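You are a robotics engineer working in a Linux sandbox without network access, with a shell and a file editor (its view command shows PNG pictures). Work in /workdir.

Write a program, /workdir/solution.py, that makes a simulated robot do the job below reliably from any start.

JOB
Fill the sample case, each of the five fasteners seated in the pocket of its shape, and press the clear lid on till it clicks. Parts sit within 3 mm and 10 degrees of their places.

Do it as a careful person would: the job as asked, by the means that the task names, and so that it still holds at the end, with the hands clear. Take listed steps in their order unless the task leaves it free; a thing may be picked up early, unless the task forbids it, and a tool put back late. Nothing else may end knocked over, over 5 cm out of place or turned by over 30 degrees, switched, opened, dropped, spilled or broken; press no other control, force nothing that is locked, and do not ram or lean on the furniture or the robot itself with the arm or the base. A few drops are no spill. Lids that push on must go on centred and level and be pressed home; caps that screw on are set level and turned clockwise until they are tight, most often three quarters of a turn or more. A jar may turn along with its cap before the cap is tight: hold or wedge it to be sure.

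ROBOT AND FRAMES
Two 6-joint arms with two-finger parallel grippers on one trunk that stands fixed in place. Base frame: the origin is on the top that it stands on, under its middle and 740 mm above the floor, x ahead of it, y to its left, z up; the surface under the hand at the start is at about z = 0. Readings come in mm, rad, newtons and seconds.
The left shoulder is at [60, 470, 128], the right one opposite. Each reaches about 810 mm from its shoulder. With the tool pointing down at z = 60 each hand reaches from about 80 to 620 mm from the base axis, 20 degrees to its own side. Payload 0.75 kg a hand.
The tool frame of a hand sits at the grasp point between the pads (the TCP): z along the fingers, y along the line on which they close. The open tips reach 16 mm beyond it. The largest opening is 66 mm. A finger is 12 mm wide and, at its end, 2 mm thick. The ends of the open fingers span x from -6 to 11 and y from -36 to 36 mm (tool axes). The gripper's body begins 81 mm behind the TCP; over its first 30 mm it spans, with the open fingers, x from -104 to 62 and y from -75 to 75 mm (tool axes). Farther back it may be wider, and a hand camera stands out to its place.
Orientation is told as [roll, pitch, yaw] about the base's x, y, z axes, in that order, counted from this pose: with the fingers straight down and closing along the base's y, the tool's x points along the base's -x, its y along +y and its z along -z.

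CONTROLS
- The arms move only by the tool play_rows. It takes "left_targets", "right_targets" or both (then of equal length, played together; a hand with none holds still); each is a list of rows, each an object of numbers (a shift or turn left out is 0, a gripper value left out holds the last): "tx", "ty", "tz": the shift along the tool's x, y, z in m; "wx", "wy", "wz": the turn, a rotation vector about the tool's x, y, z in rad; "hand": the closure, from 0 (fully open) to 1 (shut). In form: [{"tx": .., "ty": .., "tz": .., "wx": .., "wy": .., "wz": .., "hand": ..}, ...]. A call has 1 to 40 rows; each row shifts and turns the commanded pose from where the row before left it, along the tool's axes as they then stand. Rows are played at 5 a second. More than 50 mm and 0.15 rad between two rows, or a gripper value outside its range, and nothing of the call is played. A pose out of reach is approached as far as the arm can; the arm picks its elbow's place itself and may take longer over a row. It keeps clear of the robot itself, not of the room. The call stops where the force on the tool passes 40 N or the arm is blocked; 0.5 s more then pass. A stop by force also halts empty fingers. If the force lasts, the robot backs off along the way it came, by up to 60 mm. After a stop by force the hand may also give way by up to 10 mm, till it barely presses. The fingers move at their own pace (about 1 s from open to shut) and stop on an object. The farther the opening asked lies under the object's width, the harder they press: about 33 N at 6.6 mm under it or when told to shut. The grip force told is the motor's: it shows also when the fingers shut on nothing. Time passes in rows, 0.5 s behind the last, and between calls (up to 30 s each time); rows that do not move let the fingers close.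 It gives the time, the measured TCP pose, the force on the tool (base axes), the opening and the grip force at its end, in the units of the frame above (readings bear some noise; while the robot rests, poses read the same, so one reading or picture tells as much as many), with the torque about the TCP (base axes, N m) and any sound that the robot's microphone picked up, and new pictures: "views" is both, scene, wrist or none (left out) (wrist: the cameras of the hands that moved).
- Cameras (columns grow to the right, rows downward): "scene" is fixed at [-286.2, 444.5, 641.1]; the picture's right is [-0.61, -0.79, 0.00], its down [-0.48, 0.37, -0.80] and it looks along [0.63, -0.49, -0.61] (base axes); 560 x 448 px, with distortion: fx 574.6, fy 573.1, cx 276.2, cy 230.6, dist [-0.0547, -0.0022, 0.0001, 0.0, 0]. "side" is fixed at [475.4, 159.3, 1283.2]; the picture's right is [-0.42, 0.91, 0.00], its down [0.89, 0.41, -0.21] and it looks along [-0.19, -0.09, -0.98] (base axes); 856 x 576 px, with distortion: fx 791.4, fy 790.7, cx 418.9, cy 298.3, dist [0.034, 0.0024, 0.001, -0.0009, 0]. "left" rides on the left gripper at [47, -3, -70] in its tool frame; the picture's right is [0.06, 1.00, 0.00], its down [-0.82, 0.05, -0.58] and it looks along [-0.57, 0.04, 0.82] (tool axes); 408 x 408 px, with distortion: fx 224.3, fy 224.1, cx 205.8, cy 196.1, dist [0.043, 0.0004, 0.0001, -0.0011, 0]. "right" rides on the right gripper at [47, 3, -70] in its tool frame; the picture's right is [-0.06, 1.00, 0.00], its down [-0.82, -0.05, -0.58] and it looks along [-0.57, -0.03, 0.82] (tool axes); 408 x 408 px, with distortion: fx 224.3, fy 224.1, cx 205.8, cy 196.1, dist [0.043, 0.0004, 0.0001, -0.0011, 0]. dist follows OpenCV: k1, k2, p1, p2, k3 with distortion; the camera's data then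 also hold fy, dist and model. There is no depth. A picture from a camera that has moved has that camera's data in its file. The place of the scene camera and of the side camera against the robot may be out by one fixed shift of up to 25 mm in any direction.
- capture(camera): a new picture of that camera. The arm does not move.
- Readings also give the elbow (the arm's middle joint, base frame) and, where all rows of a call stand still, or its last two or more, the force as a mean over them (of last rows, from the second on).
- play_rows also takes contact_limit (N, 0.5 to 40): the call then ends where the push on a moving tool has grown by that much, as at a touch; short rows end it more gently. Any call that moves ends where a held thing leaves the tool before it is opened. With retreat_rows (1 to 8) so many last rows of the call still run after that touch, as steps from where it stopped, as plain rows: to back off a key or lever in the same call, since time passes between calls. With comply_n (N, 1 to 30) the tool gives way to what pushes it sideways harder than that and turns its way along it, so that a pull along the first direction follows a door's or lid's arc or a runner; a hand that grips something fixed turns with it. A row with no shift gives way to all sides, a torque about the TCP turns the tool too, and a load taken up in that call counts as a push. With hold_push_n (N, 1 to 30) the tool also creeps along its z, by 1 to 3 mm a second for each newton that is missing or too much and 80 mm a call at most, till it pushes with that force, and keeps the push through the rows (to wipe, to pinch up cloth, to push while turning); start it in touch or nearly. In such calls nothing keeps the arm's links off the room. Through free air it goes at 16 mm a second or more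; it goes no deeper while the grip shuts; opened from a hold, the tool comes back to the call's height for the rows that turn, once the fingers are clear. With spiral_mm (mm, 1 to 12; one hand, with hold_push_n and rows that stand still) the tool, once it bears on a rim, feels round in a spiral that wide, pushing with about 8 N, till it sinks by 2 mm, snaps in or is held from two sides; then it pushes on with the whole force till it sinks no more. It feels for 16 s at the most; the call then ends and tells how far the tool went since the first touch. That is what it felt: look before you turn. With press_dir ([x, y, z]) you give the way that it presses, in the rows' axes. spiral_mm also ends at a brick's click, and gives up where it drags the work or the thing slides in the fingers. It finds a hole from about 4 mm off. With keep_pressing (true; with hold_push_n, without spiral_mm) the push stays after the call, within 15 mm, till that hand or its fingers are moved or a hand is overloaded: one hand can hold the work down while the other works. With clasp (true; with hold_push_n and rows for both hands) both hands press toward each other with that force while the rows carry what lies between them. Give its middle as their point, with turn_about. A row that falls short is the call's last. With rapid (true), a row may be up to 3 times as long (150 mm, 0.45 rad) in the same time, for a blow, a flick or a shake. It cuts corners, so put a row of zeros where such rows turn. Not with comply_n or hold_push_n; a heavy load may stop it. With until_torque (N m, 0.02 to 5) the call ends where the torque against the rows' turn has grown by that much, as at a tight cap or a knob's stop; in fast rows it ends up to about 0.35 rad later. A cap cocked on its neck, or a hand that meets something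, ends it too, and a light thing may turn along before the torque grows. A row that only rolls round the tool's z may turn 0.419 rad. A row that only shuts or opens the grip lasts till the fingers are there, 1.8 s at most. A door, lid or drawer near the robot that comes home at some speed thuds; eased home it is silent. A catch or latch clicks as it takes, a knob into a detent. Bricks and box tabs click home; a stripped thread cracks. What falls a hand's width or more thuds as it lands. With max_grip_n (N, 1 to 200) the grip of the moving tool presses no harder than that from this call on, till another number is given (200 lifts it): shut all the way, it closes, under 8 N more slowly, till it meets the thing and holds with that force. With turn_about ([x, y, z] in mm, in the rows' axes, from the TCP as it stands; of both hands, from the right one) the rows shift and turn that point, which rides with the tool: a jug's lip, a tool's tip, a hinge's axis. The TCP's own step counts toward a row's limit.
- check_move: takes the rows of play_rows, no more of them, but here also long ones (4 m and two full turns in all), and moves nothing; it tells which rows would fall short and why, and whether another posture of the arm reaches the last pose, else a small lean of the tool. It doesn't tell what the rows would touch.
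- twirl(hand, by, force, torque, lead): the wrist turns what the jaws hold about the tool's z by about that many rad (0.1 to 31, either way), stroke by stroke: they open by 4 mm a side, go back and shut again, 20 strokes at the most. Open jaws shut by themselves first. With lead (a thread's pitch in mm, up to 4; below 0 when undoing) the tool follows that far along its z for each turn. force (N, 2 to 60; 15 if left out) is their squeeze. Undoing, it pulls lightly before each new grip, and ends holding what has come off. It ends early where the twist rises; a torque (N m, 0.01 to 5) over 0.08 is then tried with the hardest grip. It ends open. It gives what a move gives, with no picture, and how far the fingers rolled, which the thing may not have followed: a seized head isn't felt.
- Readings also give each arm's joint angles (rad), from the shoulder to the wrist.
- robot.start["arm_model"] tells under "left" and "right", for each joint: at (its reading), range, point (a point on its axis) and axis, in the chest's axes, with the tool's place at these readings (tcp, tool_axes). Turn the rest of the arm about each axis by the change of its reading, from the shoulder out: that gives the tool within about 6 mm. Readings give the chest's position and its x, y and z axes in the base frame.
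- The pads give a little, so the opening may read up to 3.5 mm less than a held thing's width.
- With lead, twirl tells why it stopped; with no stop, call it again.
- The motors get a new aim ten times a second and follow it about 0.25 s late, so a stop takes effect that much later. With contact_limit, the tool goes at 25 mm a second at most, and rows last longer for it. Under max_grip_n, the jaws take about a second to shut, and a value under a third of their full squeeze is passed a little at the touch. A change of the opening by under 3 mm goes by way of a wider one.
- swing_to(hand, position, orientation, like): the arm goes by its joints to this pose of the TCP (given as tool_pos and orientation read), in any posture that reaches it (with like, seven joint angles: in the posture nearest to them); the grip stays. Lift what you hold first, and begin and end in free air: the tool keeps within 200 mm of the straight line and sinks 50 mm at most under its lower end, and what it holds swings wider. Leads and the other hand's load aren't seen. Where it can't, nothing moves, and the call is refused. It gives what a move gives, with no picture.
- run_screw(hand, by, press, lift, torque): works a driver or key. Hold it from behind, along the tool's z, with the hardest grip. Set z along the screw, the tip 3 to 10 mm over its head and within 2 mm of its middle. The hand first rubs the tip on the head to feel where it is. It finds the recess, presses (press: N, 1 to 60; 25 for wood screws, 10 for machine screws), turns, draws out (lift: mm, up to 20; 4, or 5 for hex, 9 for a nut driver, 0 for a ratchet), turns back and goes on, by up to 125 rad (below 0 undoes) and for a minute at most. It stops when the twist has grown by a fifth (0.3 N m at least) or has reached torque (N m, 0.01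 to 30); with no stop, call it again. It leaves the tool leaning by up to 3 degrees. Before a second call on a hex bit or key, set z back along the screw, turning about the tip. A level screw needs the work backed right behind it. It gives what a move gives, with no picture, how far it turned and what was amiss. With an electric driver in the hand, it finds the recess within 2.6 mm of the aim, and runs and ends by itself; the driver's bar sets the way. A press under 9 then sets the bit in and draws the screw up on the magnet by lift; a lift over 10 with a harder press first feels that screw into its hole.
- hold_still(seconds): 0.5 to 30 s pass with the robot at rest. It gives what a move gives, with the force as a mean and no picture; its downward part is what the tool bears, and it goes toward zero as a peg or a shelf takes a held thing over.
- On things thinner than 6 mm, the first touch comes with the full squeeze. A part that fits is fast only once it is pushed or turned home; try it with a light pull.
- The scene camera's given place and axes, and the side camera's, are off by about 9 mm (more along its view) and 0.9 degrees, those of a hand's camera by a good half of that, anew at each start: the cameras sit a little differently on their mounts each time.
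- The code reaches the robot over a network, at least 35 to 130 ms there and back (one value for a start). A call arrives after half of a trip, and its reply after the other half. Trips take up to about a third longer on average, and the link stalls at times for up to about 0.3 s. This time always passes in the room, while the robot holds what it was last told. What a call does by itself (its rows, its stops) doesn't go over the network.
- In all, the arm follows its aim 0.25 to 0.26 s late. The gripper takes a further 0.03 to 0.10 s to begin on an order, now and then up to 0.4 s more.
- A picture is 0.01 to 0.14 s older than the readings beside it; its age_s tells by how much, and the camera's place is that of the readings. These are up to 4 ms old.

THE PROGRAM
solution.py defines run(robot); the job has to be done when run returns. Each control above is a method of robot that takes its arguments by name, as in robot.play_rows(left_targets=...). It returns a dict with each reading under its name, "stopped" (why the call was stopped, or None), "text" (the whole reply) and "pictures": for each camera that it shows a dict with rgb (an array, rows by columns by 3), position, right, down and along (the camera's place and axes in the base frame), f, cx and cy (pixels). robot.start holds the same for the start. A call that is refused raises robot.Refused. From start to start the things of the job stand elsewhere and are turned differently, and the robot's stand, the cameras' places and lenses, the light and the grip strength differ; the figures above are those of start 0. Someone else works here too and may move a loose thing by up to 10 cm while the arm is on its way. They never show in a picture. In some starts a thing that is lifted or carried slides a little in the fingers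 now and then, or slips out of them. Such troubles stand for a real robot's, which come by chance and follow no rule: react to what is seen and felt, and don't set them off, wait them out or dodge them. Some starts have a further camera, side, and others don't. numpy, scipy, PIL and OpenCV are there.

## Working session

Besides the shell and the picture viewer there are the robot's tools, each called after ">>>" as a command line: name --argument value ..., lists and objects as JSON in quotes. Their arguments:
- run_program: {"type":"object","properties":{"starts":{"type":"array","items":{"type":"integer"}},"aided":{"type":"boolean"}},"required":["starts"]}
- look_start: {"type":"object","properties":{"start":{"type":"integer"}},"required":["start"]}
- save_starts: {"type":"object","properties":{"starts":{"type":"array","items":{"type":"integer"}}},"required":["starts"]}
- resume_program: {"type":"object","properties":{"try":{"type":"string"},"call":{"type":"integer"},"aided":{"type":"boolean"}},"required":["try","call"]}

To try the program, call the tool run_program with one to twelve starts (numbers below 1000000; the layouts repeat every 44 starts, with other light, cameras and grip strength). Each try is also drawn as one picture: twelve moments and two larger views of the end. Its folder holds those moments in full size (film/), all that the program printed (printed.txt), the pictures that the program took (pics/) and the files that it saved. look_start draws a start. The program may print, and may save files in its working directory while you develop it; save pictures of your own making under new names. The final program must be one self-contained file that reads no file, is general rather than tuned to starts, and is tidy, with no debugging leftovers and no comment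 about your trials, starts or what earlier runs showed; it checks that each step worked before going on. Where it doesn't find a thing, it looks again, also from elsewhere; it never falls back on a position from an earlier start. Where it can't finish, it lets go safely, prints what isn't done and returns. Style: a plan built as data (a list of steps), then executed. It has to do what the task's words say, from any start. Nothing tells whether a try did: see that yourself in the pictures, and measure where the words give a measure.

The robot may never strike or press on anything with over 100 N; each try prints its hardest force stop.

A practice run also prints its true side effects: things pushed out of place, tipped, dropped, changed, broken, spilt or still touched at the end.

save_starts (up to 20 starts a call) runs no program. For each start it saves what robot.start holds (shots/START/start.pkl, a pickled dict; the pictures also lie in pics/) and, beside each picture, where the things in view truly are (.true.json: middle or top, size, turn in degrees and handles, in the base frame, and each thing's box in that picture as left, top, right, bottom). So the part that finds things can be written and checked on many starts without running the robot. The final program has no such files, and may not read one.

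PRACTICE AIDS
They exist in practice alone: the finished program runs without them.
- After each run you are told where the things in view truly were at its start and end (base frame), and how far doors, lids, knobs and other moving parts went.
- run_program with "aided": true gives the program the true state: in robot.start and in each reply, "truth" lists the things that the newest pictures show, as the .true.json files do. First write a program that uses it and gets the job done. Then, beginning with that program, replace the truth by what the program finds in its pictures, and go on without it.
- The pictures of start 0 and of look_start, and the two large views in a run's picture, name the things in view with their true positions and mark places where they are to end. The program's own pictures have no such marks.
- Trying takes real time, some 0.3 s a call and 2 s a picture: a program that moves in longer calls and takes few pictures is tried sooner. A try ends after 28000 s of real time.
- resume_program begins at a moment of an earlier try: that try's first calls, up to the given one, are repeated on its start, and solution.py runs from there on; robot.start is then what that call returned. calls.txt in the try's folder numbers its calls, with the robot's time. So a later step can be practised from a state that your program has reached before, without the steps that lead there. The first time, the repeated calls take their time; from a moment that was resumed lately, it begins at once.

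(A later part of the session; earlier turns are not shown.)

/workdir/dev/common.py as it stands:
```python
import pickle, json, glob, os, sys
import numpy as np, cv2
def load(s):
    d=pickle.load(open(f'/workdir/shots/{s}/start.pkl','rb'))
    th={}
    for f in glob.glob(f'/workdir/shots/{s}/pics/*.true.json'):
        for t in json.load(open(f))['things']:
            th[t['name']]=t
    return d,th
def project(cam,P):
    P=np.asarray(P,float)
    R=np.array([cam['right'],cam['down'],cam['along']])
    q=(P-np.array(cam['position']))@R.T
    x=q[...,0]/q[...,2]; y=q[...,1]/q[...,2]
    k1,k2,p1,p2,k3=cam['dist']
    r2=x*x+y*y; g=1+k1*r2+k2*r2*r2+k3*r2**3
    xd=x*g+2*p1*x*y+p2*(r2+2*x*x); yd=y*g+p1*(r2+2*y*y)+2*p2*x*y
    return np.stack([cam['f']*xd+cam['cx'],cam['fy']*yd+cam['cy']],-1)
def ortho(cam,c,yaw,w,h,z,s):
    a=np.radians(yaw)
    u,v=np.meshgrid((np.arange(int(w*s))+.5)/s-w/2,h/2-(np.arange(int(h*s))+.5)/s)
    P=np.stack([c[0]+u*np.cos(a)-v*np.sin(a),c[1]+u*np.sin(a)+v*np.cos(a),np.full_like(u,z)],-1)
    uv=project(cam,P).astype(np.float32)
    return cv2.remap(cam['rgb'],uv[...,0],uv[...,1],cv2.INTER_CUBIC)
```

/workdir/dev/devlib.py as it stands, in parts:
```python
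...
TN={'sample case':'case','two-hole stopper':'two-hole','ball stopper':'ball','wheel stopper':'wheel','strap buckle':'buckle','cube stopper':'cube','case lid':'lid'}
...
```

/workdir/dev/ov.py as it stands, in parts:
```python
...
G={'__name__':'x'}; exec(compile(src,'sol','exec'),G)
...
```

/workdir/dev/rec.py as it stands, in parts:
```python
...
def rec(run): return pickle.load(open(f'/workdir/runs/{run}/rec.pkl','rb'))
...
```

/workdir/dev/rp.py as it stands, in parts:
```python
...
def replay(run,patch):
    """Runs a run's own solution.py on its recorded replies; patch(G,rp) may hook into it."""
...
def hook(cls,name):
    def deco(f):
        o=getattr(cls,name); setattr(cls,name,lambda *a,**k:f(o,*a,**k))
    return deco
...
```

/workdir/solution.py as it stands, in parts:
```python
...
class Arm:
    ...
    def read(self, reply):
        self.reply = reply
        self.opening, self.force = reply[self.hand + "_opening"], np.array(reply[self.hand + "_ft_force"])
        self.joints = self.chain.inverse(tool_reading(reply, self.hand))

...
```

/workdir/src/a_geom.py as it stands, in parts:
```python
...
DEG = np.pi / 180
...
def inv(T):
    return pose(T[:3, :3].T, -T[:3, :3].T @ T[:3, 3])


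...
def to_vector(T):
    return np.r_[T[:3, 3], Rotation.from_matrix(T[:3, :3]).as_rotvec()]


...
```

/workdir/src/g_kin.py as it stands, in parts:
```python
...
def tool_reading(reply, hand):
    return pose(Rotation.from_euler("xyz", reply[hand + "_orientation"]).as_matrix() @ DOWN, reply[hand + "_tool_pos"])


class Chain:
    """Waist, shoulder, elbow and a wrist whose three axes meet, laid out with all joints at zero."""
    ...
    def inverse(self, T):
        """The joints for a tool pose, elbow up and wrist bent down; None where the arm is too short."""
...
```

```bash
cd /workdir && cat dev/log.py dev/devlib.py dev/sm.sh dev/show.py dev/rp.py dev/ov.py dev/mk.sh dev/rec.py
```

```text
_run=run
def run(robot):
    import builtins
    R=Rec(robot); out=open('exp.txt','w'); t0=time.process_time()
    def P(*a): builtins.print(len(R.log),*a,file=out,flush=True)
    np.set_printoptions(precision=2,suppress=True,linewidth=170,formatter={'float':lambda v:'%5.2f'%v})
    def vec(v): return np.r_[v[:3],v[3:]/DEG]
    def xy(T): return '(%.0f,%.0f,%.0f,%.0f°)'%(T[0,3],T[1,3],T[2,3],yaw_of(T)/DEG)
    fits=[]; cur={}; saved=[]
    def wrap_(cls,name):
        def deco(f):
            o=getattr(cls,name); saved.append((cls,name,o)); setattr(cls,name,lambda *a,**k:f(o,*a,**k))
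        return deco
    @wrap_(Bench,'fit')
    def _(o,J,name,*a,**k):
        f=o(J,name,*a,**k)
        if f.share>.4: R.notes.append(dict(i=len(R.log),name=name,T=f.T,share=f.share,guess=a[1],cov=a[2],pose=a[0].pose,hidden=np.packbits(a[0].hidden),seated=dict(J.seated),loads=[(x.load,x.mount@x.load_pose) for x in J.arms if x.load]))
        fits.append('%s %.2f/%d'%(name[:4],f.share,f.good)); return f
    @wrap_(Job,'sight')
    def _(o,J,arm):
        fits.clear(); pl=cur.get('p'); b=vec(J.offset(arm,pl)) if pl is not None else ''; lp=arm.load_pose
        try: o(J,arm)
        finally: P('    sight',b,vec(J.offset(arm,pl)) if pl is not None and arm.load and 'case' in J.poses else 'slid %s'%vec(to_vector(inv(lp)@arm.load_pose)),'F%.0f'%arm.force[2],*fits[:6])
    @wrap_(Job,'enter')
    def _(o,J,arm,place):
        cur['p']=place
        try: o(J,arm,place)
        finally: cur.clear()
    @wrap_(Job,'pick')
    def _(o,J,name,hold):
        fits.clear(); P('  pick',name,hold.arm.hand,xy(J.poses[name]),'lean %.0f'%(tilt_of(hold.tool@pose(DOWN))/DEG),'r %.0f'%hold.arm.radius(J.poses[name]),'t=%.0f'%R.last['time'])
        try: o(J,name,hold)
        finally: P('    opening %.1f'%hold.arm.opening,vec(to_vector(hold.tool@hold.arm.load_pose)) if hold.arm.load else '',*fits[-6:])
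    @wrap_(Job,'see_seat')
    def _(o,J,name,*a):
        r=o(J,name,*a); P('    seat',name,r,'%.2f'%J.note[0].share,vec(J.note[1])[[0,1,5]]); return r
    @wrap_(Job,'set_down')
    def _(o,J,arm):
        n=arm.load; o(J,arm); P('  set down',n,xy(J.poses[n]))
    @wrap_(Bench,'find')
    def _(o,J,name,*a):
        fits.clear(); n=len(R.log); b=xy(J.poses[name]) if name in J.poses else None
        try: return o(J,name,*a)
        finally: P('  find',name,b,xy(J.poses[name]) if name in J.poses else None,'calls',len(R.log)-n,*fits[-5:])
    @wrap_(Arm,'read')
    def _(o,arm,reply):
        o(arm,reply); x=[l for l in reply.get('text','').split('\n') if l.startswith(('heard','stopped'))]
        if x and reply is not R.start: P('  !',x,arm.tool[:3,3],arm.force)
    def pr(*a): P('>>',*a); builtins.print(*a)
    globals()['print']=pr
    try: _run(R)
    finally:
        P('cpu %.0f'%(time.process_time()-t0)); R.save()
        for c,n,o in saved: setattr(c,n,o)
import pickle, time
class Rec:
    """Records every call and reply (pictures without pixels) for offline replay."""
    def __init__(s,robot):
        s.robot=robot; s.start=robot.start; s.Refused=robot.Refused; s.log=[]; s.notes=[]; s.last=robot.start; s.truth={}
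        s.note_truth(robot.start)
    def note_truth(s,r):
        for t in r.get('truth') or []: s.truth[t['name']]=t
    def __getattr__(s,name):
        def call(**kw):
            try: r=getattr(s.robot,name)(**kw)
            except s.Refused as e:
                s.log.append((name,kw,str(e))); raise
            s.log.append((name,kw,dict(r))); s.note_truth(r)
            if 'time' in r: s.last=r
            return r
        return call
    def save(s):
        pickle.dump(dict(start=dict(s.start),log=s.log,notes=s.notes),open('rec.pkl','wb'))
TN={'sample case':'case','two-hole stopper':'two-hole','ball stopper':'ball','wheel stopper':'wheel','strap buckle':'buckle','cube stopper':'cube','case lid':'lid'}
def vs_truth(rec,poses):
    out=[]
    for k,t in rec.truth.items():
        n=TN.get(k)
        if n:
            if n not in poses: out.append(n+':none'); continue
            T=poses[n]; out.append('%s:(%.0f,%.0f,%.0f°)'%(n,T[0,3]-t['centre'][0],T[1,3]-t['centre'][1],wrap(yaw_of(T)-t['yaw']*DEG,PERIODS[n] or .01)/DEG))
    return ' '.join(sorted(out))
#!/bin/bash
# short summary of runs: troubles, sounds, relays
for d in /workdir/runs/$1_*; do echo "== $(basename $d) $(grep -c 'pick ' $d/exp.txt) picks, $(grep -c ' sight' $d/exp.txt) sights"; grep -E '>>|!|set down|False|cpu' $d/exp.txt | cut -c1-170 | head -${2:-14}; done
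from rec import *
import sys
R=rec(sys.argv[1]); P=pics(R)
a=int(sys.argv[2]) if len(sys.argv)>2 else 0; b=int(sys.argv[3]) if len(sys.argv)>3 else 10**9
ims=[]
for i,h,p in P:
    if a<=i<=b:
        im=bgr(p,.7).copy(); cv2.putText(im,'%d %s'%(i,h[0]),(5,20),0,.7,(0,0,255),2); ims.append(im)
n=3 if len(ims)<=9 else 4
ims=ims[-12:]
while len(ims)%n: ims.append(ims[0]*0)
cv2.imwrite('/workdir/view/a.png',np.vstack([np.hstack(ims[i:i+n]) for i in range(0,len(ims),n)]))
from rec import *
def replay(run,patch):
    """Runs a run's own solution.py on its recorded replies; patch(G,rp) may hook into it."""
    R=rec(run); rp=Replay(R,False)
    G={'__name__':'x'}; exec(compile(open(f'/workdir/runs/{run}/solution.py').read(),'sol','exec'),G)
    G['print']=lambda *a,**k:None
    patch(G,rp); os.chdir('/tmp')
    try: G['_run'](rp)
    except EOFError as e: print(run,e)
    return R
def hook(cls,name):
    def deco(f):
        o=getattr(cls,name); setattr(cls,name,lambda *a,**k:f(o,*a,**k))
    return deco
def truth_at(R,i):
    out={}
    for r in [R['start']]+[r for n,k,r in R['log'][:i] if isinstance(r,dict)]:
        for t in r.get('truth') or []:
            if t['name'] in TN: out[TN[t['name']]]=t
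    return out
"""Replays a run with the current sources (calls are not compared) and draws the last match of each fit at given calls."""
from rec import *
import sys
run=sys.argv[1]; calls=[int(c) for c in sys.argv[2].split(',')]; which=sys.argv[3] if len(sys.argv)>3 else 'case'
R=rec(run); rp=Replay(R,False)
src=open(f'/workdir/runs/{run}/solution.py').read()
G={'__name__':'x'}; exec(compile(src,'sol','exec'),G)
G['Rec'].save=lambda s:None
ofp=G['fit_pose']; ims={}
import inspect
def fp(views,guess,cov,reaches,start=None,noise=1.0):
    f=ofp(views,guess,cov,reaches,start,noise)
    fr=[x.function for x in inspect.stack()[:5]]
    kind='case' if 'fit_case' in fr else 'seat' if 'check_seat' in fr or 'seat' in fr else 'other'
    if rp.i in calls and kind==which and reaches[-1]<=2:
        good=[];bad=[];fo=[]
        for sh,m in views:
            p,n,px,ok=m(sh,f.T,2)
            here=sh.project(apply(f.T,p)); e=((px-here)*n).sum(1); g=ok&(np.abs(e)<.8)
            good+=list(here[g]); bad+=list(here[~g]); fo+=list(px[ok&~g])
        if rp.i not in ims or ims[rp.i][0]<f.good:
            im=draw(sh,[bad,good,fo],2); cv2.putText(im,'%d %.2f'%(rp.i,f.share),(5,25),0,.8,(0,0,255),2); ims[rp.i]=(f.good,im[:560])
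    return f
G['fit_pose']=fp
os.chdir('/tmp')
try: G['run'](rp)
except EOFError as e: print(e)
L=[v[1] for v in ims.values()]
while len(L)%2: L.append(L[0]*0)
cv2.imwrite('/workdir/view/a.png',np.vstack([np.hstack(L[i:i+2]) for i in range(0,len(L),2)]))
#!/bin/bash
# experiment build: library + recorder + given file
cat /workdir/src/[a-y]_*.py /workdir/dev/devlib.py /workdir/dev/$1 > /workdir/solution.py
from lib import *
exec(open('/workdir/dev/devlib.py').read())
def rec(run): return pickle.load(open(f'/workdir/runs/{run}/rec.pkl','rb'))
def pics(R):
    return [(i+1,h,p) for i,(n,kw,r) in enumerate(R['log']) if isinstance(r,dict) for h,p in (r.get('pictures') or {}).items()]
def bgr(p,g=.7): return (255*(p['rgb'][...,::-1]/255)**g).astype(np.uint8)
class Replay:
    """Feeds recorded replies back to a program; raises EOFError when the calls differ or run out."""
    class Refused(Exception): pass
    def __init__(s,R,strict=True): s.start=R['start']; s.log=R['log']; s.i=0; s.strict=strict
    def __getattr__(s,name):
        def call(**kw):
            if s.i>=len(s.log): raise EOFError('end')
            n,k,r=s.log[s.i]
            if n!=name or (s.strict and set(k)!=set(kw)): raise EOFError(f'call {s.i+1}: {n} {list(k)} vs {name} {list(kw)}')
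            s.i+=1
            if isinstance(r,str): raise s.Refused(r)
            return r
        return call
def aims(R,h):
    """(call, aims per row, joints after) by dead reckoning"""
    C=Chain(R['start'],h); T=tool_reading(R['start'],h); out=[]
    for i,(n,kw,r) in enumerate(R['log']):
        if n=='play_rows' and h+'_targets' in kw:
            qs=[]
            for row in kw[h+'_targets']:
                T=T@from_vector(np.array([row.get(k,0) for k in ('tx','ty','tz','wx','wy','wz')])*[1000,1000,1000,1,1,1]); qs.append(C.inverse(T))
            out.append((i+1,np.array(qs),C.inverse(tool_reading(r,h)),r))
            if r['stopped']: T=tool_reading(r,h)
    return C,out
```

```bash
cd /workdir && cat src/[a-y]_*.py > solution.py && python -c "import ast;ast.parse(open('solution.py').read())" && for s in 0 4; do echo "=== $s"; cut -c1-220 runs/026_start$s/exp.txt | head -70; done
```

```text
=== 0
22   find lid (459,106,0,90°) (485,97,0,91°) calls 3 lid 0.88/303 lid 0.88/303
25   find buckle (135,166,0,120°) (155,166,0,119°) calls 3 buck 1.00/107 buck 1.00/107
28   find cube (497,226,0,60°) (514,232,0,61°) calls 3 cube 1.00/66 cube 1.00/66
31   find two-hole (410,249,0,172°) (426,258,0,168°) calls 3 two- 1.00/83 two- 1.00/83
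35   find ball (339,-117,0,0°) (356,-144,-0,-5°) calls 4 ball 1.00/45 ball 1.00/45
39   find wheel (235,336,0,-30°) (252,350,0,-31°) calls 4 whee 1.00/91 whee 1.00/91
42   find buckle (154,166,0,118°) (156,166,0,119°) calls 3 buck 1.00/110 buck 1.00/110
43   pick buckle left (157,165,0,119°) lean 0 r 319 t=55
54     opening 30.8 [-0.50  0.01 -0.18 -0.41  0.00 -0.10] buck 0.99/144 buck 0.99/144 buck 1.00/197 buck 0.98/203
57     sight  slid [-0.02  0.03  0.20  0.04 -0.13 -0.01] F-2 buck 1.00/208 case 0.97/119
59     sight [-1.91  0.40 23.63  0.43  0.12  0.12] [-1.85  0.64 23.28  0.38 -0.20  0.08] F3 buck 1.00/208 case 0.96/165
64     sight [ 1.40 -0.63  9.99 -0.05  0.04 -0.04] [ 1.83 -0.32  9.10  0.13 -0.07  0.01] F2 buck 1.00/209 case 0.87/104
78     sight [ 0.64  0.78  3.09  0.36  0.47  0.12] [ 0.68  0.81  2.94  0.38  0.00  0.22] F2 buck 0.94/195 case 0.85/99
82     seat buckle True 1.00 [ 0.22  0.66  0.10]
85   find cube (518,235,0,62°) (518,234,0,62°) calls 3 cube 1.00/66 cube 1.00/66
86   pick cube left (516,232,0,61°) lean 20 r 514 t=100
97     opening 17.8 [-0.12  0.77 -0.34  0.50 -0.15  0.55] cube 0.98/112 cube 0.98/112 cube 1.00/115 cube 0.79/70
100     sight  slid [ 0.19  0.32  0.44  0.34  0.04 -0.07] F-1 cube 0.99/87 case 0.95/105
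102     sight [ 1.83  1.29 25.10  0.20 -0.12  0.27] [ 1.69  1.54 25.11  0.41 -0.11  0.34] F3 cube 0.98/87 case 0.91/89
106     sight [-0.92 -0.92 10.67 -0.13  0.37  0.10] [-0.89 -0.86 10.44  0.03  0.33  0.08] F4 cube 0.98/87 case 0.87/68
130     sight [-0.45  0.51  3.23  0.43 -0.02  0.01] [-0.12 -0.70  1.91  3.77  0.10 -0.67] F9 cube 0.47/41 cube 0.72/62 case 0.92/56
134 >> seat the cube: the case has gone
138   find cube (353,18,17,-13°) (353,19,15,-12°) calls 3 cube 0.98/79 cube 0.49/35 cube 0.31/22 cube 0.24/17 cube 0.98/79
139   pick cube left (357,16,15,-12°) lean 20 r 542 t=156
151     opening 18.0 [-0.94  0.00 -2.69  0.00  0.00  0.00] cube 1.00/79 cube 0.48/33 cube 0.29/20 cube 0.28/19 cube 1.00/78 cube 1.00/108
164   set down cube (256,46,0,0°)
167   find cube (256,46,0,0°) (357,16,15,-12°) calls 3 cube 1.00/69 cube 1.00/69
168   pick cube left (357,16,15,-12°) lean 20 r 542 t=192
172     opening 35.8  cube 0.95/56 cube 0.95/57 cube 0.93/55 cube 0.95/56 cube 0.00/0
172 >> seat the cube: the cube isn't where it was
176   find cube (357,16,15,-12°) (357,16,15,-12°) calls 3 cube 0.97/59 cube 0.98/60 cube 0.97/59 cube 0.97/59
177   pick cube left (357,17,15,-12°) lean 20 r 541 t=201
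181     opening 35.8  cube 0.98/58 cube 0.98/59 cube 0.98/59 cube 0.98/58 cube 0.00/0
181 >> seat the cube: the cube isn't where it was
185   find cube (357,17,15,-12°) (357,17,15,-12°) calls 3 cube 0.97/58 cube 0.97/58 cube 0.97/58 cube 0.97/58
186   pick cube left (357,17,15,-12°) lean 20 r 541 t=210
190     opening 35.8  cube 0.98/59 cube 0.98/59 cube 0.97/58 cube 0.98/59 cube 0.00/0
190 >> seat the cube: the cube isn't where it was
194   find cube (357,17,15,-12°) (357,17,15,-12°) calls 3 cube 0.97/59 cube 0.95/58 cube 0.97/59 cube 0.97/59
195   pick cube left (357,17,15,-12°) lean 20 r 541 t=219
199     opening 35.8  cube 1.00/59 cube 1.00/59 cube 0.00/0
199 >> seat the cube: the cube isn't where it was
203   find cube (357,17,15,-12°) (357,17,15,-12°) calls 3 cube 1.00/60 cube 1.00/60 cube 1.00/60 cube 1.00/60
204   pick cube left (357,17,15,-12°) lean 20 r 541 t=228
208     opening 35.8  cube 1.00/59 cube 1.00/59 cube 0.00/0
208 >> seat the cube: the cube isn't where it was
211   find two-hole (428,259,-0,169°) (428,259,-0,169°) calls 3 two- 1.00/84 two- 1.00/84
212   pick two-hole left (428,259,-0,169°) lean 0 r 424 t=237
224     opening 18.8 [ 1.08  0.15  0.14  0.03  0.70 -0.37] two- 0.98/109 two- 0.97/108 two- 0.97/149 two- 0.94/103
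227     sight  slid [ 0.15  0.00  0.57 -0.04  0.12  0.26] F-3 two- 1.00/110 case 0.92/124
229     sight [ 0.01  0.95 24.51 -0.34  0.12  0.11] [-0.12  1.02 23.66 -0.30  0.13  0.42] F3 two- 1.00/109 case 0.77/128
234     sight [ 0.29 -0.59 10.52  0.32  0.13 -0.28] [ 0.41 -0.59 10.55  0.22  0.11 -0.29] F3 two- 0.98/108 case 0.73/103
252     sight [ 0.07 -0.46  3.48  0.33  0.28  0.40] [ 0.15 -0.33  3.43  0.32  0.21  0.26] F11 two- 0.91/99 case 0.85/108
256     seat two-hole True 0.99 [-1.04 -0.68 -0.10]
260   find ball (356,-144,-0,-5°) (366,-155,-0,-4°) calls 4 ball 1.00/52 ball 1.00/52
267   pick ball right (361,-152,0,-7°) lean 30 r 437 t=303
278     opening 17.3 [-0.07  0.05 -0.67 -0.01  0.00 -0.09] ball 1.00/59 ball 1.00/59 ball 0.97/71 ball 1.00/50
281     sight  slid [-0.03  0.02  0.38 -0.05 -0.07 -0.01] F1 ball 1.00/51 case 0.75/91
283     sight [-1.69  2.12 23.58  0.25  0.29 -0.34] [-1.69  2.24 23.10  0.25  0.16 -0.32] F4 ball 1.00/51 case 0.76/110
288     sight [ 0.37  0.34  9.56  0.25 -0.06  0.15] [ 0.31  0.46  9.63  0.18 -0.12  0.08] F2 ball 1.00/51 case 0.72/92
309     sight [ 0.76 -1.77  3.06 -0.24 -0.10 -0.10] [ 0.79 -1.87  3.21 -0.31 -0.16 -0.21] F8 ball 1.00/50 case 0.72/82
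313     seat ball True 1.00 [ 0.40 -1.53  0.13]
317   find wheel (254,350,0,-31°) (254,350,0,-31°) calls 4 whee 0.99/95 whee 0.99/95
318   pick wheel left (254,350,0,-31°) lean 10 r 228 t=361
329     opening 32.8 [-0.06  0.93 -1.32 -0.35 -0.38  0.45] whee 1.00/133 whee 1.00/133 whee 0.96/171 whee 0.99/136
332     sight  slid [ 0.11 -0.16  0.05  0.00 -0.18 -0.14] F-1 whee 0.99/134 case 0.82/77
334     sight [-0.71  0.96 23.85  0.09  0.14  0.15] [-0.73  0.74 22.90  0.26  0.11 -0.14] F3 whee 0.99/134 case 0.60/57
338     sight [ 0.21  0.16 10.20 -0.11  0.09 -0.22] [ 0.58 -0.40  9.80  0.03 -0.14 -0.13] F1 whee 0.99/135 case 0.58/49
357     sight [-0.53  0.12  1.81  0.23  0.25 -0.24] [-1.01  0.90  0.92 -0.42 -0.03 -0.23] F3 whee 0.91/124 case 0.76/82
361     seat wheel True 0.97 [ 1.24  0.35  0.12]
=== 4
15   find lid (443,227,0,90°) (455,245,0,99°) calls 3 lid 0.93/251 lid 0.93/252
18   find buckle (375,10,0,7°) (402,-2,-0,16°) calls 3 buck 0.97/113 buck 0.97/112
21   find cube (278,273,0,75°) (300,270,-0,78°) calls 3 cube 1.00/66 cube 1.00/66
24   find two-hole (441,96,0,165°) (474,86,-0,176°) calls 3 two- 0.87/82 two- 0.86/81
27   find ball (465,41,0,0°) (498,26,-0,-14°) calls 3 ball 1.00/57 ball 0.98/56
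30   find wheel (271,377,0,37°) (280,390,0,44°) calls 3 whee 1.00/90 whee 1.00/90
33   find buckle (400,-4,-0,16°) (398,-7,0,15°) calls 3 buck 1.00/108 buck 1.00/108
34   pick buckle left (399,-4,0,10°) lean 20 r 583 t=42
44     opening 48.7 [-0.18 -1.05 -1.15 -0.47  0.19  0.04] buck 1.00/121 buck 1.00/121 buck 1.00/187 buck 0.99/147
47     sight  slid [ 0.07  0.31  0.48  0.69  0.13 -0.07] F-2 buck 0.97/145 case 0.96/107
49     sight [-1.38 -0.43 25.18  0.49  0.25  0.33] [-1.10 -0.29 24.77  1.04  0.40  0.34] F3 buck 1.00/150 case 1.00/114
54     sight [ 0.47 -0.27 10.22  0.03  0.11 -0.04] [ 0.78 -0.38  9.60  0.28  0.02 -0.05] F2 buck 1.00/150 case 0.99/109
77     sight [-0.06  0.14  2.98  0.31  0.10 -0.13] [ 0.07  0.03  2.75  0.54 -0.00 -0.14] F3 buck 1.00/150 case 0.96/103
81 >> seat the buckle: the case has gone
84   find buckle (187,171,18,129°) (187,171,15,130°) calls 3 buck 1.00/122 buck 0.36/40 buck 0.14/16 buck 1.00/122
85   pick buckle left (191,166,15,129°) lean 0 r 332 t=95
96     opening 31.0 [ 1.24 -0.00 -2.19  0.00  0.00  0.00] buck 0.94/134 buck 0.29/38 buck 0.10/13 buck 0.92/131 buck 0.94/182
106   set down buckle (257,216,0,-0°)
109   find buckle (257,216,0,-0°) (192,166,15,129°) calls 3 buck 1.00/109 buck 1.00/109
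110   pick buckle left (192,166,15,129°) lean 0 r 332 t=131
114     opening 48.7  buck 0.98/131 buck 0.98/131 buck 0.00/0
114 >> seat the buckle: the buckle isn't where it was
118   find buckle (192,166,15,129°) (192,166,15,129°) calls 3 buck 0.96/72 buck 0.96/72 buck 0.10/8 buck 0.96/72
119   pick buckle left (191,165,15,129°) lean 0 r 332 t=143
123     opening 48.7  buck 1.00/138 buck 1.00/138 buck 0.00/0
123 >> seat the buckle: the buckle isn't where it was
127   find buckle (191,165,15,129°) (191,165,15,129°) calls 3 buck 0.95/70 buck 0.95/70 buck 0.25/19 buck 0.93/69
128   pick buckle left (191,166,15,129°) lean 0 r 331 t=152
132     opening 48.7  buck 1.00/135 buck 1.00/135 buck 0.00/0
132 >> seat the buckle: the buckle isn't where it was
136   find buckle (191,166,15,129°) (191,166,15,129°) calls 3 buck 0.97/74 buck 0.97/74 buck 0.42/32 buck 0.97/74
137   pick buckle left (190,167,15,129°) lean 0 r 330 t=161
141     opening 48.7  buck 1.00/135 buck 1.00/135 buck 0.00/0
141 >> seat the buckle: the buckle isn't where it was
145   find buckle (190,167,15,129°) (190,167,15,129°) calls 3 buck 0.93/68 buck 0.93/68 buck 0.36/26 buck 0.92/67
146   pick buckle left (190,167,15,129°) lean 0 r 330 t=170
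150     opening 48.7  buck 1.00/134 buck 1.00/134 buck 0.00/0
150 >> seat the buckle: the buckle isn't where it was
153   find cube (300,271,-0,71°) (301,267,0,71°) calls 3 cube 1.00/65 cube 1.00/65
154   pick cube left (301,269,0,71°) lean 0 r 314 t=178
164     opening 17.7 [-0.94  0.16 -1.36  0.12 -0.59 -0.02] cube 0.99/87 cube 0.99/88 cube 0.99/114 cube 0.97/76
167     sight  slid [-0.14 -0.12  0.47  0.09  0.19 -0.02] F-2 cube 1.00/79 case 0.89/55
169     sight [-0.84  0.39 24.42  0.10 -0.11  0.05] [-1.18  0.45 24.20  0.15 -0.25  0.13] F3 cube 1.00/79 case 1.00/65
173     sight [ 0.61 -0.24 10.56  0.04 -0.01  0.05] [ 0.49 -0.24 10.42  0.08 -0.13  0.14] F3 cube 1.00/80 case 0.98/62
185     sight [-0.40 -0.29  2.91  0.19  0.19 -0.02] [ 0.28  0.12  3.64  1.03 -6.89  0.55] F2 cube 0.63/49 cube 0.91/71 case 0.95/55
189     seat cube True 0.99 [-0.28 -0.07  0.07]
192   find two-hole (477,88,-0,170°) (477,88,-0,170°) calls 3 two- 1.00/86 two- 1.00/86
193   pick two-hole left (478,87,-0,170°) lean 20 r 567 t=224
204     opening 18.9 [-1.02 -0.01  2.94  0.02 -0.89  0.30] two- 1.00/93 two- 1.00/93 two- 1.00/143 two- 1.00/106
207     sight  slid [ 0.05 -0.04  0.42  0.04 -0.11  0.01] F-1 two- 0.96/103 case 0.77/120
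209     sight [ 2.48  1.26 26.15 -0.02 -0.42  0.08] [ 2.45  1.13 26.02 -0.06 -0.44  0.29] F3 two- 0.97/103 case 0.71/119
214     sight [-0.79  0.06 10.58  0.06  0.03 -0.02] [-0.92  0.11 10.37  0.01  0.10 -0.05] F3 two- 0.92/97 case 0.71/100
225     sight [-0.49 -0.10  5.99  0.10  0.16 -0.05] [-0.61 -0.07  6.00  0.07  0.28  0.02] F10 two- 0.95/101 case 0.67/89
229     seat two-hole True 1.00 [ 0.47 -0.17 -1.53]
232   find ball (505,28,-0,-18°) (505,28,-0,-18°) calls 3 ball 1.00/53 ball 1.00/53
233   pick ball left (505,28,-0,-18°) lean 30 r 627 t=265
244     opening 17.4 [ 0.02 -0.12 -0.02 -0.33  0.17  0.25] ball 1.00/84 ball 1.00/85 ball 1.00/100 ball 1.00/68
247     sight  slid [-0.10  0.16 -0.03  0.01 -0.03  0.00] F-2 ball 1.00/69 case 0.74/138
249     sight [-0.86  0.36 26.90 -0.24  0.54 -0.01] [-0.81  0.70 26.79 -0.22  0.52  0.06] F3 ball 1.00/68 case 0.60/124
253     sight [-0.73 -1.42 10.63 -0.15  0.06 -0.03] [-0.50 -1.30 10.26 -0.08  0.10 -0.05] F2 ball 1.00/68 case 0.67/104
271     sight [-0.63 -0.31  3.03  0.45  0.61  0.43] [-0.42 -0.05  2.97  0.47  0.56  0.32] F3 ball 1.00/69 case 0.69/92
275     seat ball True 1.00 [ 0.17 -0.48 -0.24]
278   find wheel (284,392,0,37°) (285,391,0,37°) calls 3 whee 1.00/93 whee 1.00/93
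279   pick wheel left (285,391,0,37°) lean 0 r 238 t=313
289     opening 32.9 [-0.07 -0.48 -0.60 -0.15  0.38  0.10] whee 0.97/120 whee 0.97/120 whee 0.98/163 whee 0.98/131
292     sight  slid [ 0.08 -0.15  0.26  0.01 -0.06  0.01] F-2 whee 0.99/131 case 0.85/90
294     sight [ 3.53  1.45 23.64  0.28 -0.22  0.05] [ 3.42  1.64 23.06  0.15 -0.48 -0.07] F4 whee 0.99/133 case 0.80/73
298     sight [-0.12 -0.89 10.39 -0.07  0.25  0.39] [-0.17 -0.78 10.24 -0.04  0.17  0.52] F3 whee 1.00/133 case 0.69/55
323     sight [ 0.17 -0.30  2.87  0.01 -0.10  0.13] [ 0.12  0.34  2.63 -0.03 -0.24  0.24] F3 whee 0.99/132 case 0.95/57
327     seat wheel True 1.00 [-0.05  0.10  0.23]
```

>>> run_program --starts '[2]'

```text
start 2: the program ran to its end; ended at 478 s after 459 calls; force stops 0; side effects: none; picture: runs/027_start2/film.png
truly, at the start (base frame, mm): sample case middle [365.0, 426.0, 11.0], turned -35.0 degrees; two-hole stopper middle [328.0, 185.0, 7.0], turned -67.0 degrees; ball stopper middle [342.0, 68.0, 11.0], turned 161.0 degrees; wheel stopper middle [193.0, 257.0, 7.0], turned -77.0 degrees; strap buckle middle [407.0, 172.0, 7.0], turned 71.0 degrees; cube stopper middle [227.0, 196.0, 11.0], turned -36.0 degrees; case lid middle [195.0, 32.0, 25.0], turned -107.0 degrees; scrap tray middle [335.0, -280.0, 13.0], turned -90.0 degrees; stock carton middle [655.0, 150.0, 50.0], turned -93.0 degrees
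truly, at the end (base frame, mm): sample case middle [367.0, 424.0, 11.0], turned -35.0 degrees; two-hole stopper middle [301.0, 438.0, 22.0], turned -35.0 degrees; ball stopper middle [352.0, 403.0, 26.0], turned -57.0 degrees; wheel stopper middle [403.0, 367.0, 22.0], turned -35.0 degrees; strap buckle middle [331.0, 480.0, 22.0], turned -35.0 degrees; cube stopper middle [432.0, 410.0, 26.0], turned 145.0 degrees; case lid middle [367.0, 424.0, 34.0], turned 145.0 degrees; dispenser foot middle [325.0, -480.0, 49.0], turned -90.0 degrees; scrap tray middle [335.0, -280.0, 13.0], turned -90.0 degrees; leaflet middle [604.0, -480.0, 133.0], turned -90.0 degrees; spool middle [305.0, -650.0, 29.0], turned -90.0 degrees; stock carton middle [645.0, 420.0, 60.0], turned -88.0 degrees; empty spool middle [415.0, -720.0, 29.0], turned -90.0 degrees; stock carton middle [655.0, 150.0, 50.0], turned -93.0 degrees
seat the wheel: the wheel isn't where it was
seat the wheel: the wheel isn't where it was
seat the wheel: the case has gone
seat the wheel: the wheel isn't where it was
seat the wheel: the wheel isn't where it was
seat the wheel: the wheel isn't where it was
check the filling: the wheel had to be seated again
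Not done: seat the wheel
```

```bash
cd /workdir/dev && cat > t50.py <<'EOF'
from rp import *
import sys
run=sys.argv[1]; call=int(sys.argv[2])
def patch(G,rp):
    @hook(G['Bench'],'fit')
    def _(o,J,name,shot,*a,**k):
        f=o(J,name,shot,*a,**k)
        if call-4<=rp.i<=call: print(rp.i,name,'%.2f/%d'%(f.share,f.good),np.round(to_vector(inv(a[0])@f.T)/[1,1,1,DEG,DEG,DEG],2), np.round(np.sqrt(np.diag(a[1]))/[1,1,1,DEG,DEG,DEG],2))
        if rp.i>call: raise EOFError('done')
        return f
replay(run,patch)
EOF
python t50.py 026_start4 81; python ov.py 026_start4 77,81 case 2>&1 | tail -3; cat lib.py | head -30
```

```text
77 buckle 1.00/150 [-0.01  0.04 -0.02  0.31  0.01  0.02] [0.4 0.4 0.4 0.7 0.7 0.7]
77 case 0.96/103 [ 0.17  0.1   0.42  0.04 -0.05  0.09] [0.69 0.7  0.4  0.2  0.18 0.33]
81 case 0.43/76 [-0.02 -0.62 -0.11 -0.07 -0.   -0.14] [0.57 0.58 0.39 0.19 0.17 0.18]
81 case 0.17/29 [ 1.33 -0.73 -0.21  0.   -0.    2.22] [6.17 6.18 0.44 0.22 0.21 8.01]
81 case 0.20/31 [ 1.28  0.68  0.03 -0.01 -0.01 -0.71] [6.17 6.18 0.44 0.22 0.21 8.01]
026_start4 done
seat the buckle: the buckle isn't where it was
check the filling: the buckle had to be seated again
Not done: seat the buckle
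import sys, glob, pickle, os
sys.path.insert(0,'/workdir/dev')
from common import load
from mont import mont
for _f in sorted(glob.glob('/workdir/src/[a-y]_*.py')): exec(compile(open(_f).read(),_f,'exec'))
np.set_printoptions(precision=2,suppress=True,linewidth=170)
def tool_of(r,h): return pose(Rotation.from_euler('xyz',r[h+'_orientation']).as_matrix()@DOWN,r[h+'_tool_pos'])
def true_pose(t): return flat(t['centre'][0],t['centre'][1],t['yaw']*DEG)
def draw(sh,pts,scale=3,gamma=.7,cols=((0,0,255),(0,255,0),(255,255,0),(255,0,255))):
    im=cv2.resize((255*(sh.rgb[...,::-1]/255)**gamma).astype(np.uint8),None,fx=scale,fy=scale,interpolation=cv2.INTER_CUBIC)
    for u,c in zip(pts,cols):
        for q in u: cv2.circle(im,tuple(int(v) for v in np.rint(np.clip(q,-50,2000)*scale+(scale-1)/2)),1,c,-1)
    return im
def mount_of(start,h):
    sh=Shot(start['pictures'][h]); G=inv(sh.pose)@tool_of(start,h)
    return calibrate_mount([(sh,start[h+'_opening'])],G).T
def wshot(r,h,M):
    sh=Shot(r['pictures'][h]); sh.pose=tool_of(r,h)@inv(M); sh.hidden=finger_mask(sh,M,r[h+'_opening']); return sh
```

View /workdir/view/a.png

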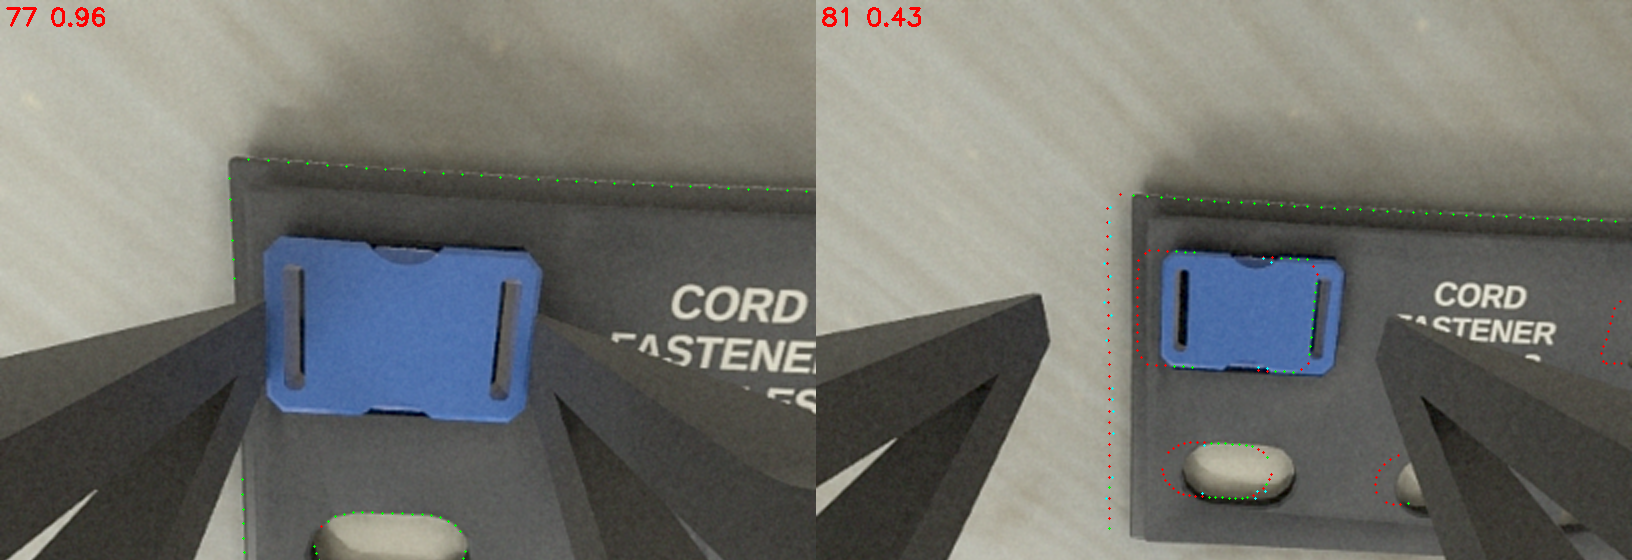

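```bash
cd /workdir/dev && cat > t51.py <<'EOF'
from rp import *
import sys
run=sys.argv[1]; a,b=int(sys.argv[2]),int(sys.argv[3]); h=sys.argv[4] if len(sys.argv)>4 else 'left'
R=rec(run); C=Chain(R['start'],h)
for i in range(a,b+1):
    n,k,r=R['log'][i-1]
    if n!='play_rows': continue
    T=tool_reading(r,h); t=[ (TN[t['name']],np.round(t['centre'],1).tolist(),round(t['yaw'],1)) for t in r.get('truth') or [] if TN.get(t['name']) in ('case',sys.argv[5])]
    print(i,len(k.get(h+'_targets',[])),'%.1f'%r['time'],np.round(T[:3,3],1),np.round(C.inverse(T),3),'F',r[h+'_ft_force'],'op',r[h+'_opening'],t, [p.get('age_s') for p in (r.get('pictures') or {}).values()])
EOF
python t51.py 026_start4 74 85 left buckle;python t51.py 026_start0 127 138 left cube
```

```text
74 1 85.5 [176.1 168.9  39.3] [ 1.38  0.2   2.02 -0.31  1.14 -0.9 ] F [-0.6, -1.1, 2.9] op 48.7 [('case', [199.0, 101.0, 11.0], -52.0), ('buckle', [182.0, 167.0, 25.0], -52.0)] []
75 1 86.3 [176.  168.8  37.9] [ 1.38  0.2   2.02 -0.31  1.13 -0.9 ] F [-0.3, 0.4, 3.5] op 48.7 [('case', [199.0, 101.0, 11.0], -52.0), ('buckle', [182.0, 166.0, 24.0], -52.0)] []
76 1 87.0 [175.9 168.5  36.9] [ 1.38  0.21  2.02 -0.31  1.13 -0.9 ] F [-0.6, -0.3, 2.9] op 48.7 [('case', [199.0, 101.0, 11.0], -52.0), ('buckle', [181.0, 166.0, 23.0], -52.0)] []
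77 1 87.8 [175.9 168.6  36.8] [ 1.38  0.21  2.02 -0.31  1.13 -0.9 ] F [-0.6, 0.0, 2.8] op 48.7 [('case', [199.0, 101.0, 11.0], -52.0), ('buckle', [181.0, 166.0, 23.0], -52.0)] [0.137]
78 2 89.1 [174.6 169.1  36.8] [ 1.38  0.21  2.03 -0.32  1.13 -0.89] F [-1.4, 0.0, 5.6] op 65.4 [('case', [202.0, 95.0, 11.0], -53.0), ('buckle', [185.0, 161.0, 22.0], -53.0)] []
79 1 89.9 [174.6 169.1  36.7] [ 1.38  0.21  2.03 -0.32  1.13 -0.89] F [-1.5, -0.8, 6.2] op 65.4 [('case', [202.0, 95.0, 11.0], -53.0), ('buckle', [185.0, 161.0, 22.0], -53.0)] []
80 4 91.3 [173.1 169.2  79.2] [ 1.38  0.13  1.97 -0.29  1.27 -0.95] F [0.1, 0.1, -5.0] op 65.7 [('case', [202.0, 95.0, 11.0], -53.0), ('buckle', [185.0, 160.0, 22.0], -53.0)] []
81 1 92.1 [173.1 169.   79.5] [ 1.38  0.13  1.97 -0.29  1.27 -0.95] F [0.2, 0.8, -4.9] op 65.7 [('case', [202.0, 95.0, 11.0], -53.0), ('buckle', [185.0, 160.0, 22.0], -53.0)] [0.129]
83 3 94.2 [165.  151.3 119.4] [ 1.35  0.11  1.82 -0.18  1.41 -0.82] F [-0.2, -0.9, -4.7] op 65.7 [('case', [202.0, 95.0, 11.0], -53.0), ('buckle', [185.0, 160.0, 22.0], -53.0)] []
84 1 95.0 [164.4 151.6 120.3] [ 1.35  0.11  1.82 -0.17  1.41 -0.82] F [0.9, 0.1, -3.6] op 65.7 [('case', [202.0, 95.0, 11.0], -53.0), ('buckle', [185.0, 160.0, 22.0], -53.0)] [0.109]
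127 1 142.7 [351.3  23.6  40.7] [ 0.87  0.58  1.41  0.39  0.98 -1.05] F [-2.3, 3.6, 7.3] op 17.8 [('case', [336.0, 84.0, 11.0], -102.0), ('cube', [348.0, 19.0, 28.0], -13.0)] []
128 1 143.5 [351.3  23.6  40.7] [ 0.87  0.58  1.41  0.39  0.98 -1.05] F [-1.7, 3.8, 9.0] op 17.8 [('case', [336.0, 84.0, 11.0], -102.0), ('cube', [348.0, 19.0, 28.0], -13.0)] []
129 1 144.3 [351.4  23.4  40.7] [ 0.87  0.58  1.41  0.4   0.98 -1.05] F [-1.5, 3.0, 9.8] op 17.8 [('case', [336.0, 84.0, 11.0], -102.0), ('cube', [348.0, 19.0, 28.0], -13.0)] []
130 1 145.2 [351.5  23.4  40.7] [ 0.87  0.58  1.41  0.4   0.98 -1.05] F [-1.6, 3.3, 9.3] op 17.8 [('case', [336.0, 84.0, 11.0], -102.0), ('cube', [348.0, 19.0, 28.0], -13.0)] [0.048]
131 2 146.6 [349.5  21.2  40.8] [ 0.88  0.58  1.41  0.4   0.97 -1.05] F [-0.9, 2.5, 10.0] op 35.2 [('case', [339.0, 81.0, 11.0], -102.0), ('cube', [351.0, 15.0, 26.0], -12.0)] []
132 1 147.4 [349.5  21.2  40.8] [ 0.88  0.58  1.41  0.41  0.97 -1.05] F [-1.4, 2.9, 10.6] op 35.2 [('case', [339.0, 81.0, 11.0], -102.0), ('cube', [351.0, 15.0, 26.0], -12.0)] []
133 4 148.8 [349.8  23.3  77.2] [ 0.88  0.54  1.35  0.37  1.08 -1.01] F [-0.4, -0.5, -5.1] op 35.8 [('case', [339.0, 81.0, 11.0], -102.0), ('cube', [351.0, 15.0, 26.0], -12.0)] []
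134 1 149.6 [349.7  23.5  77.9] [ 0.88  0.53  1.35  0.37  1.08 -1.01] F [0.8, -2.1, -4.2] op 35.8 [('case', [339.0, 81.0, 11.0], -102.0), ('cube', [351.0, 15.0, 26.0], -12.0)] [0.038]
135 1 151.2 [349.6  23.9  88. ] [ 0.88  0.52  1.34  0.36  1.1  -1.  ] F [-0.1, -0.2, -4.3] op 35.8 [('case', [339.0, 81.0, 11.0], -102.0), ('cube', [351.0, 15.0, 26.0], -12.0)] []
137 15 155.0 [327.1  36.5 113.5] [ 1.06  0.45  1.34 -0.11  1.2  -2.46] F [0.4, -0.7, -4.5] op 65.8 [('case', [339.0, 81.0, 11.0], -102.0), ('cube', [351.0, 15.0, 26.0], -12.0)] []
138 1 155.8 [327.6  36.5 114.7] [ 1.06  0.45  1.33 -0.12  1.2  -2.46] F [-0.3, -0.9, -4.0] op 65.8 [('case', [339.0, 81.0, 11.0], -102.0), ('cube', [351.0, 15.0, 26.0], -12.0)] [0.02]
```

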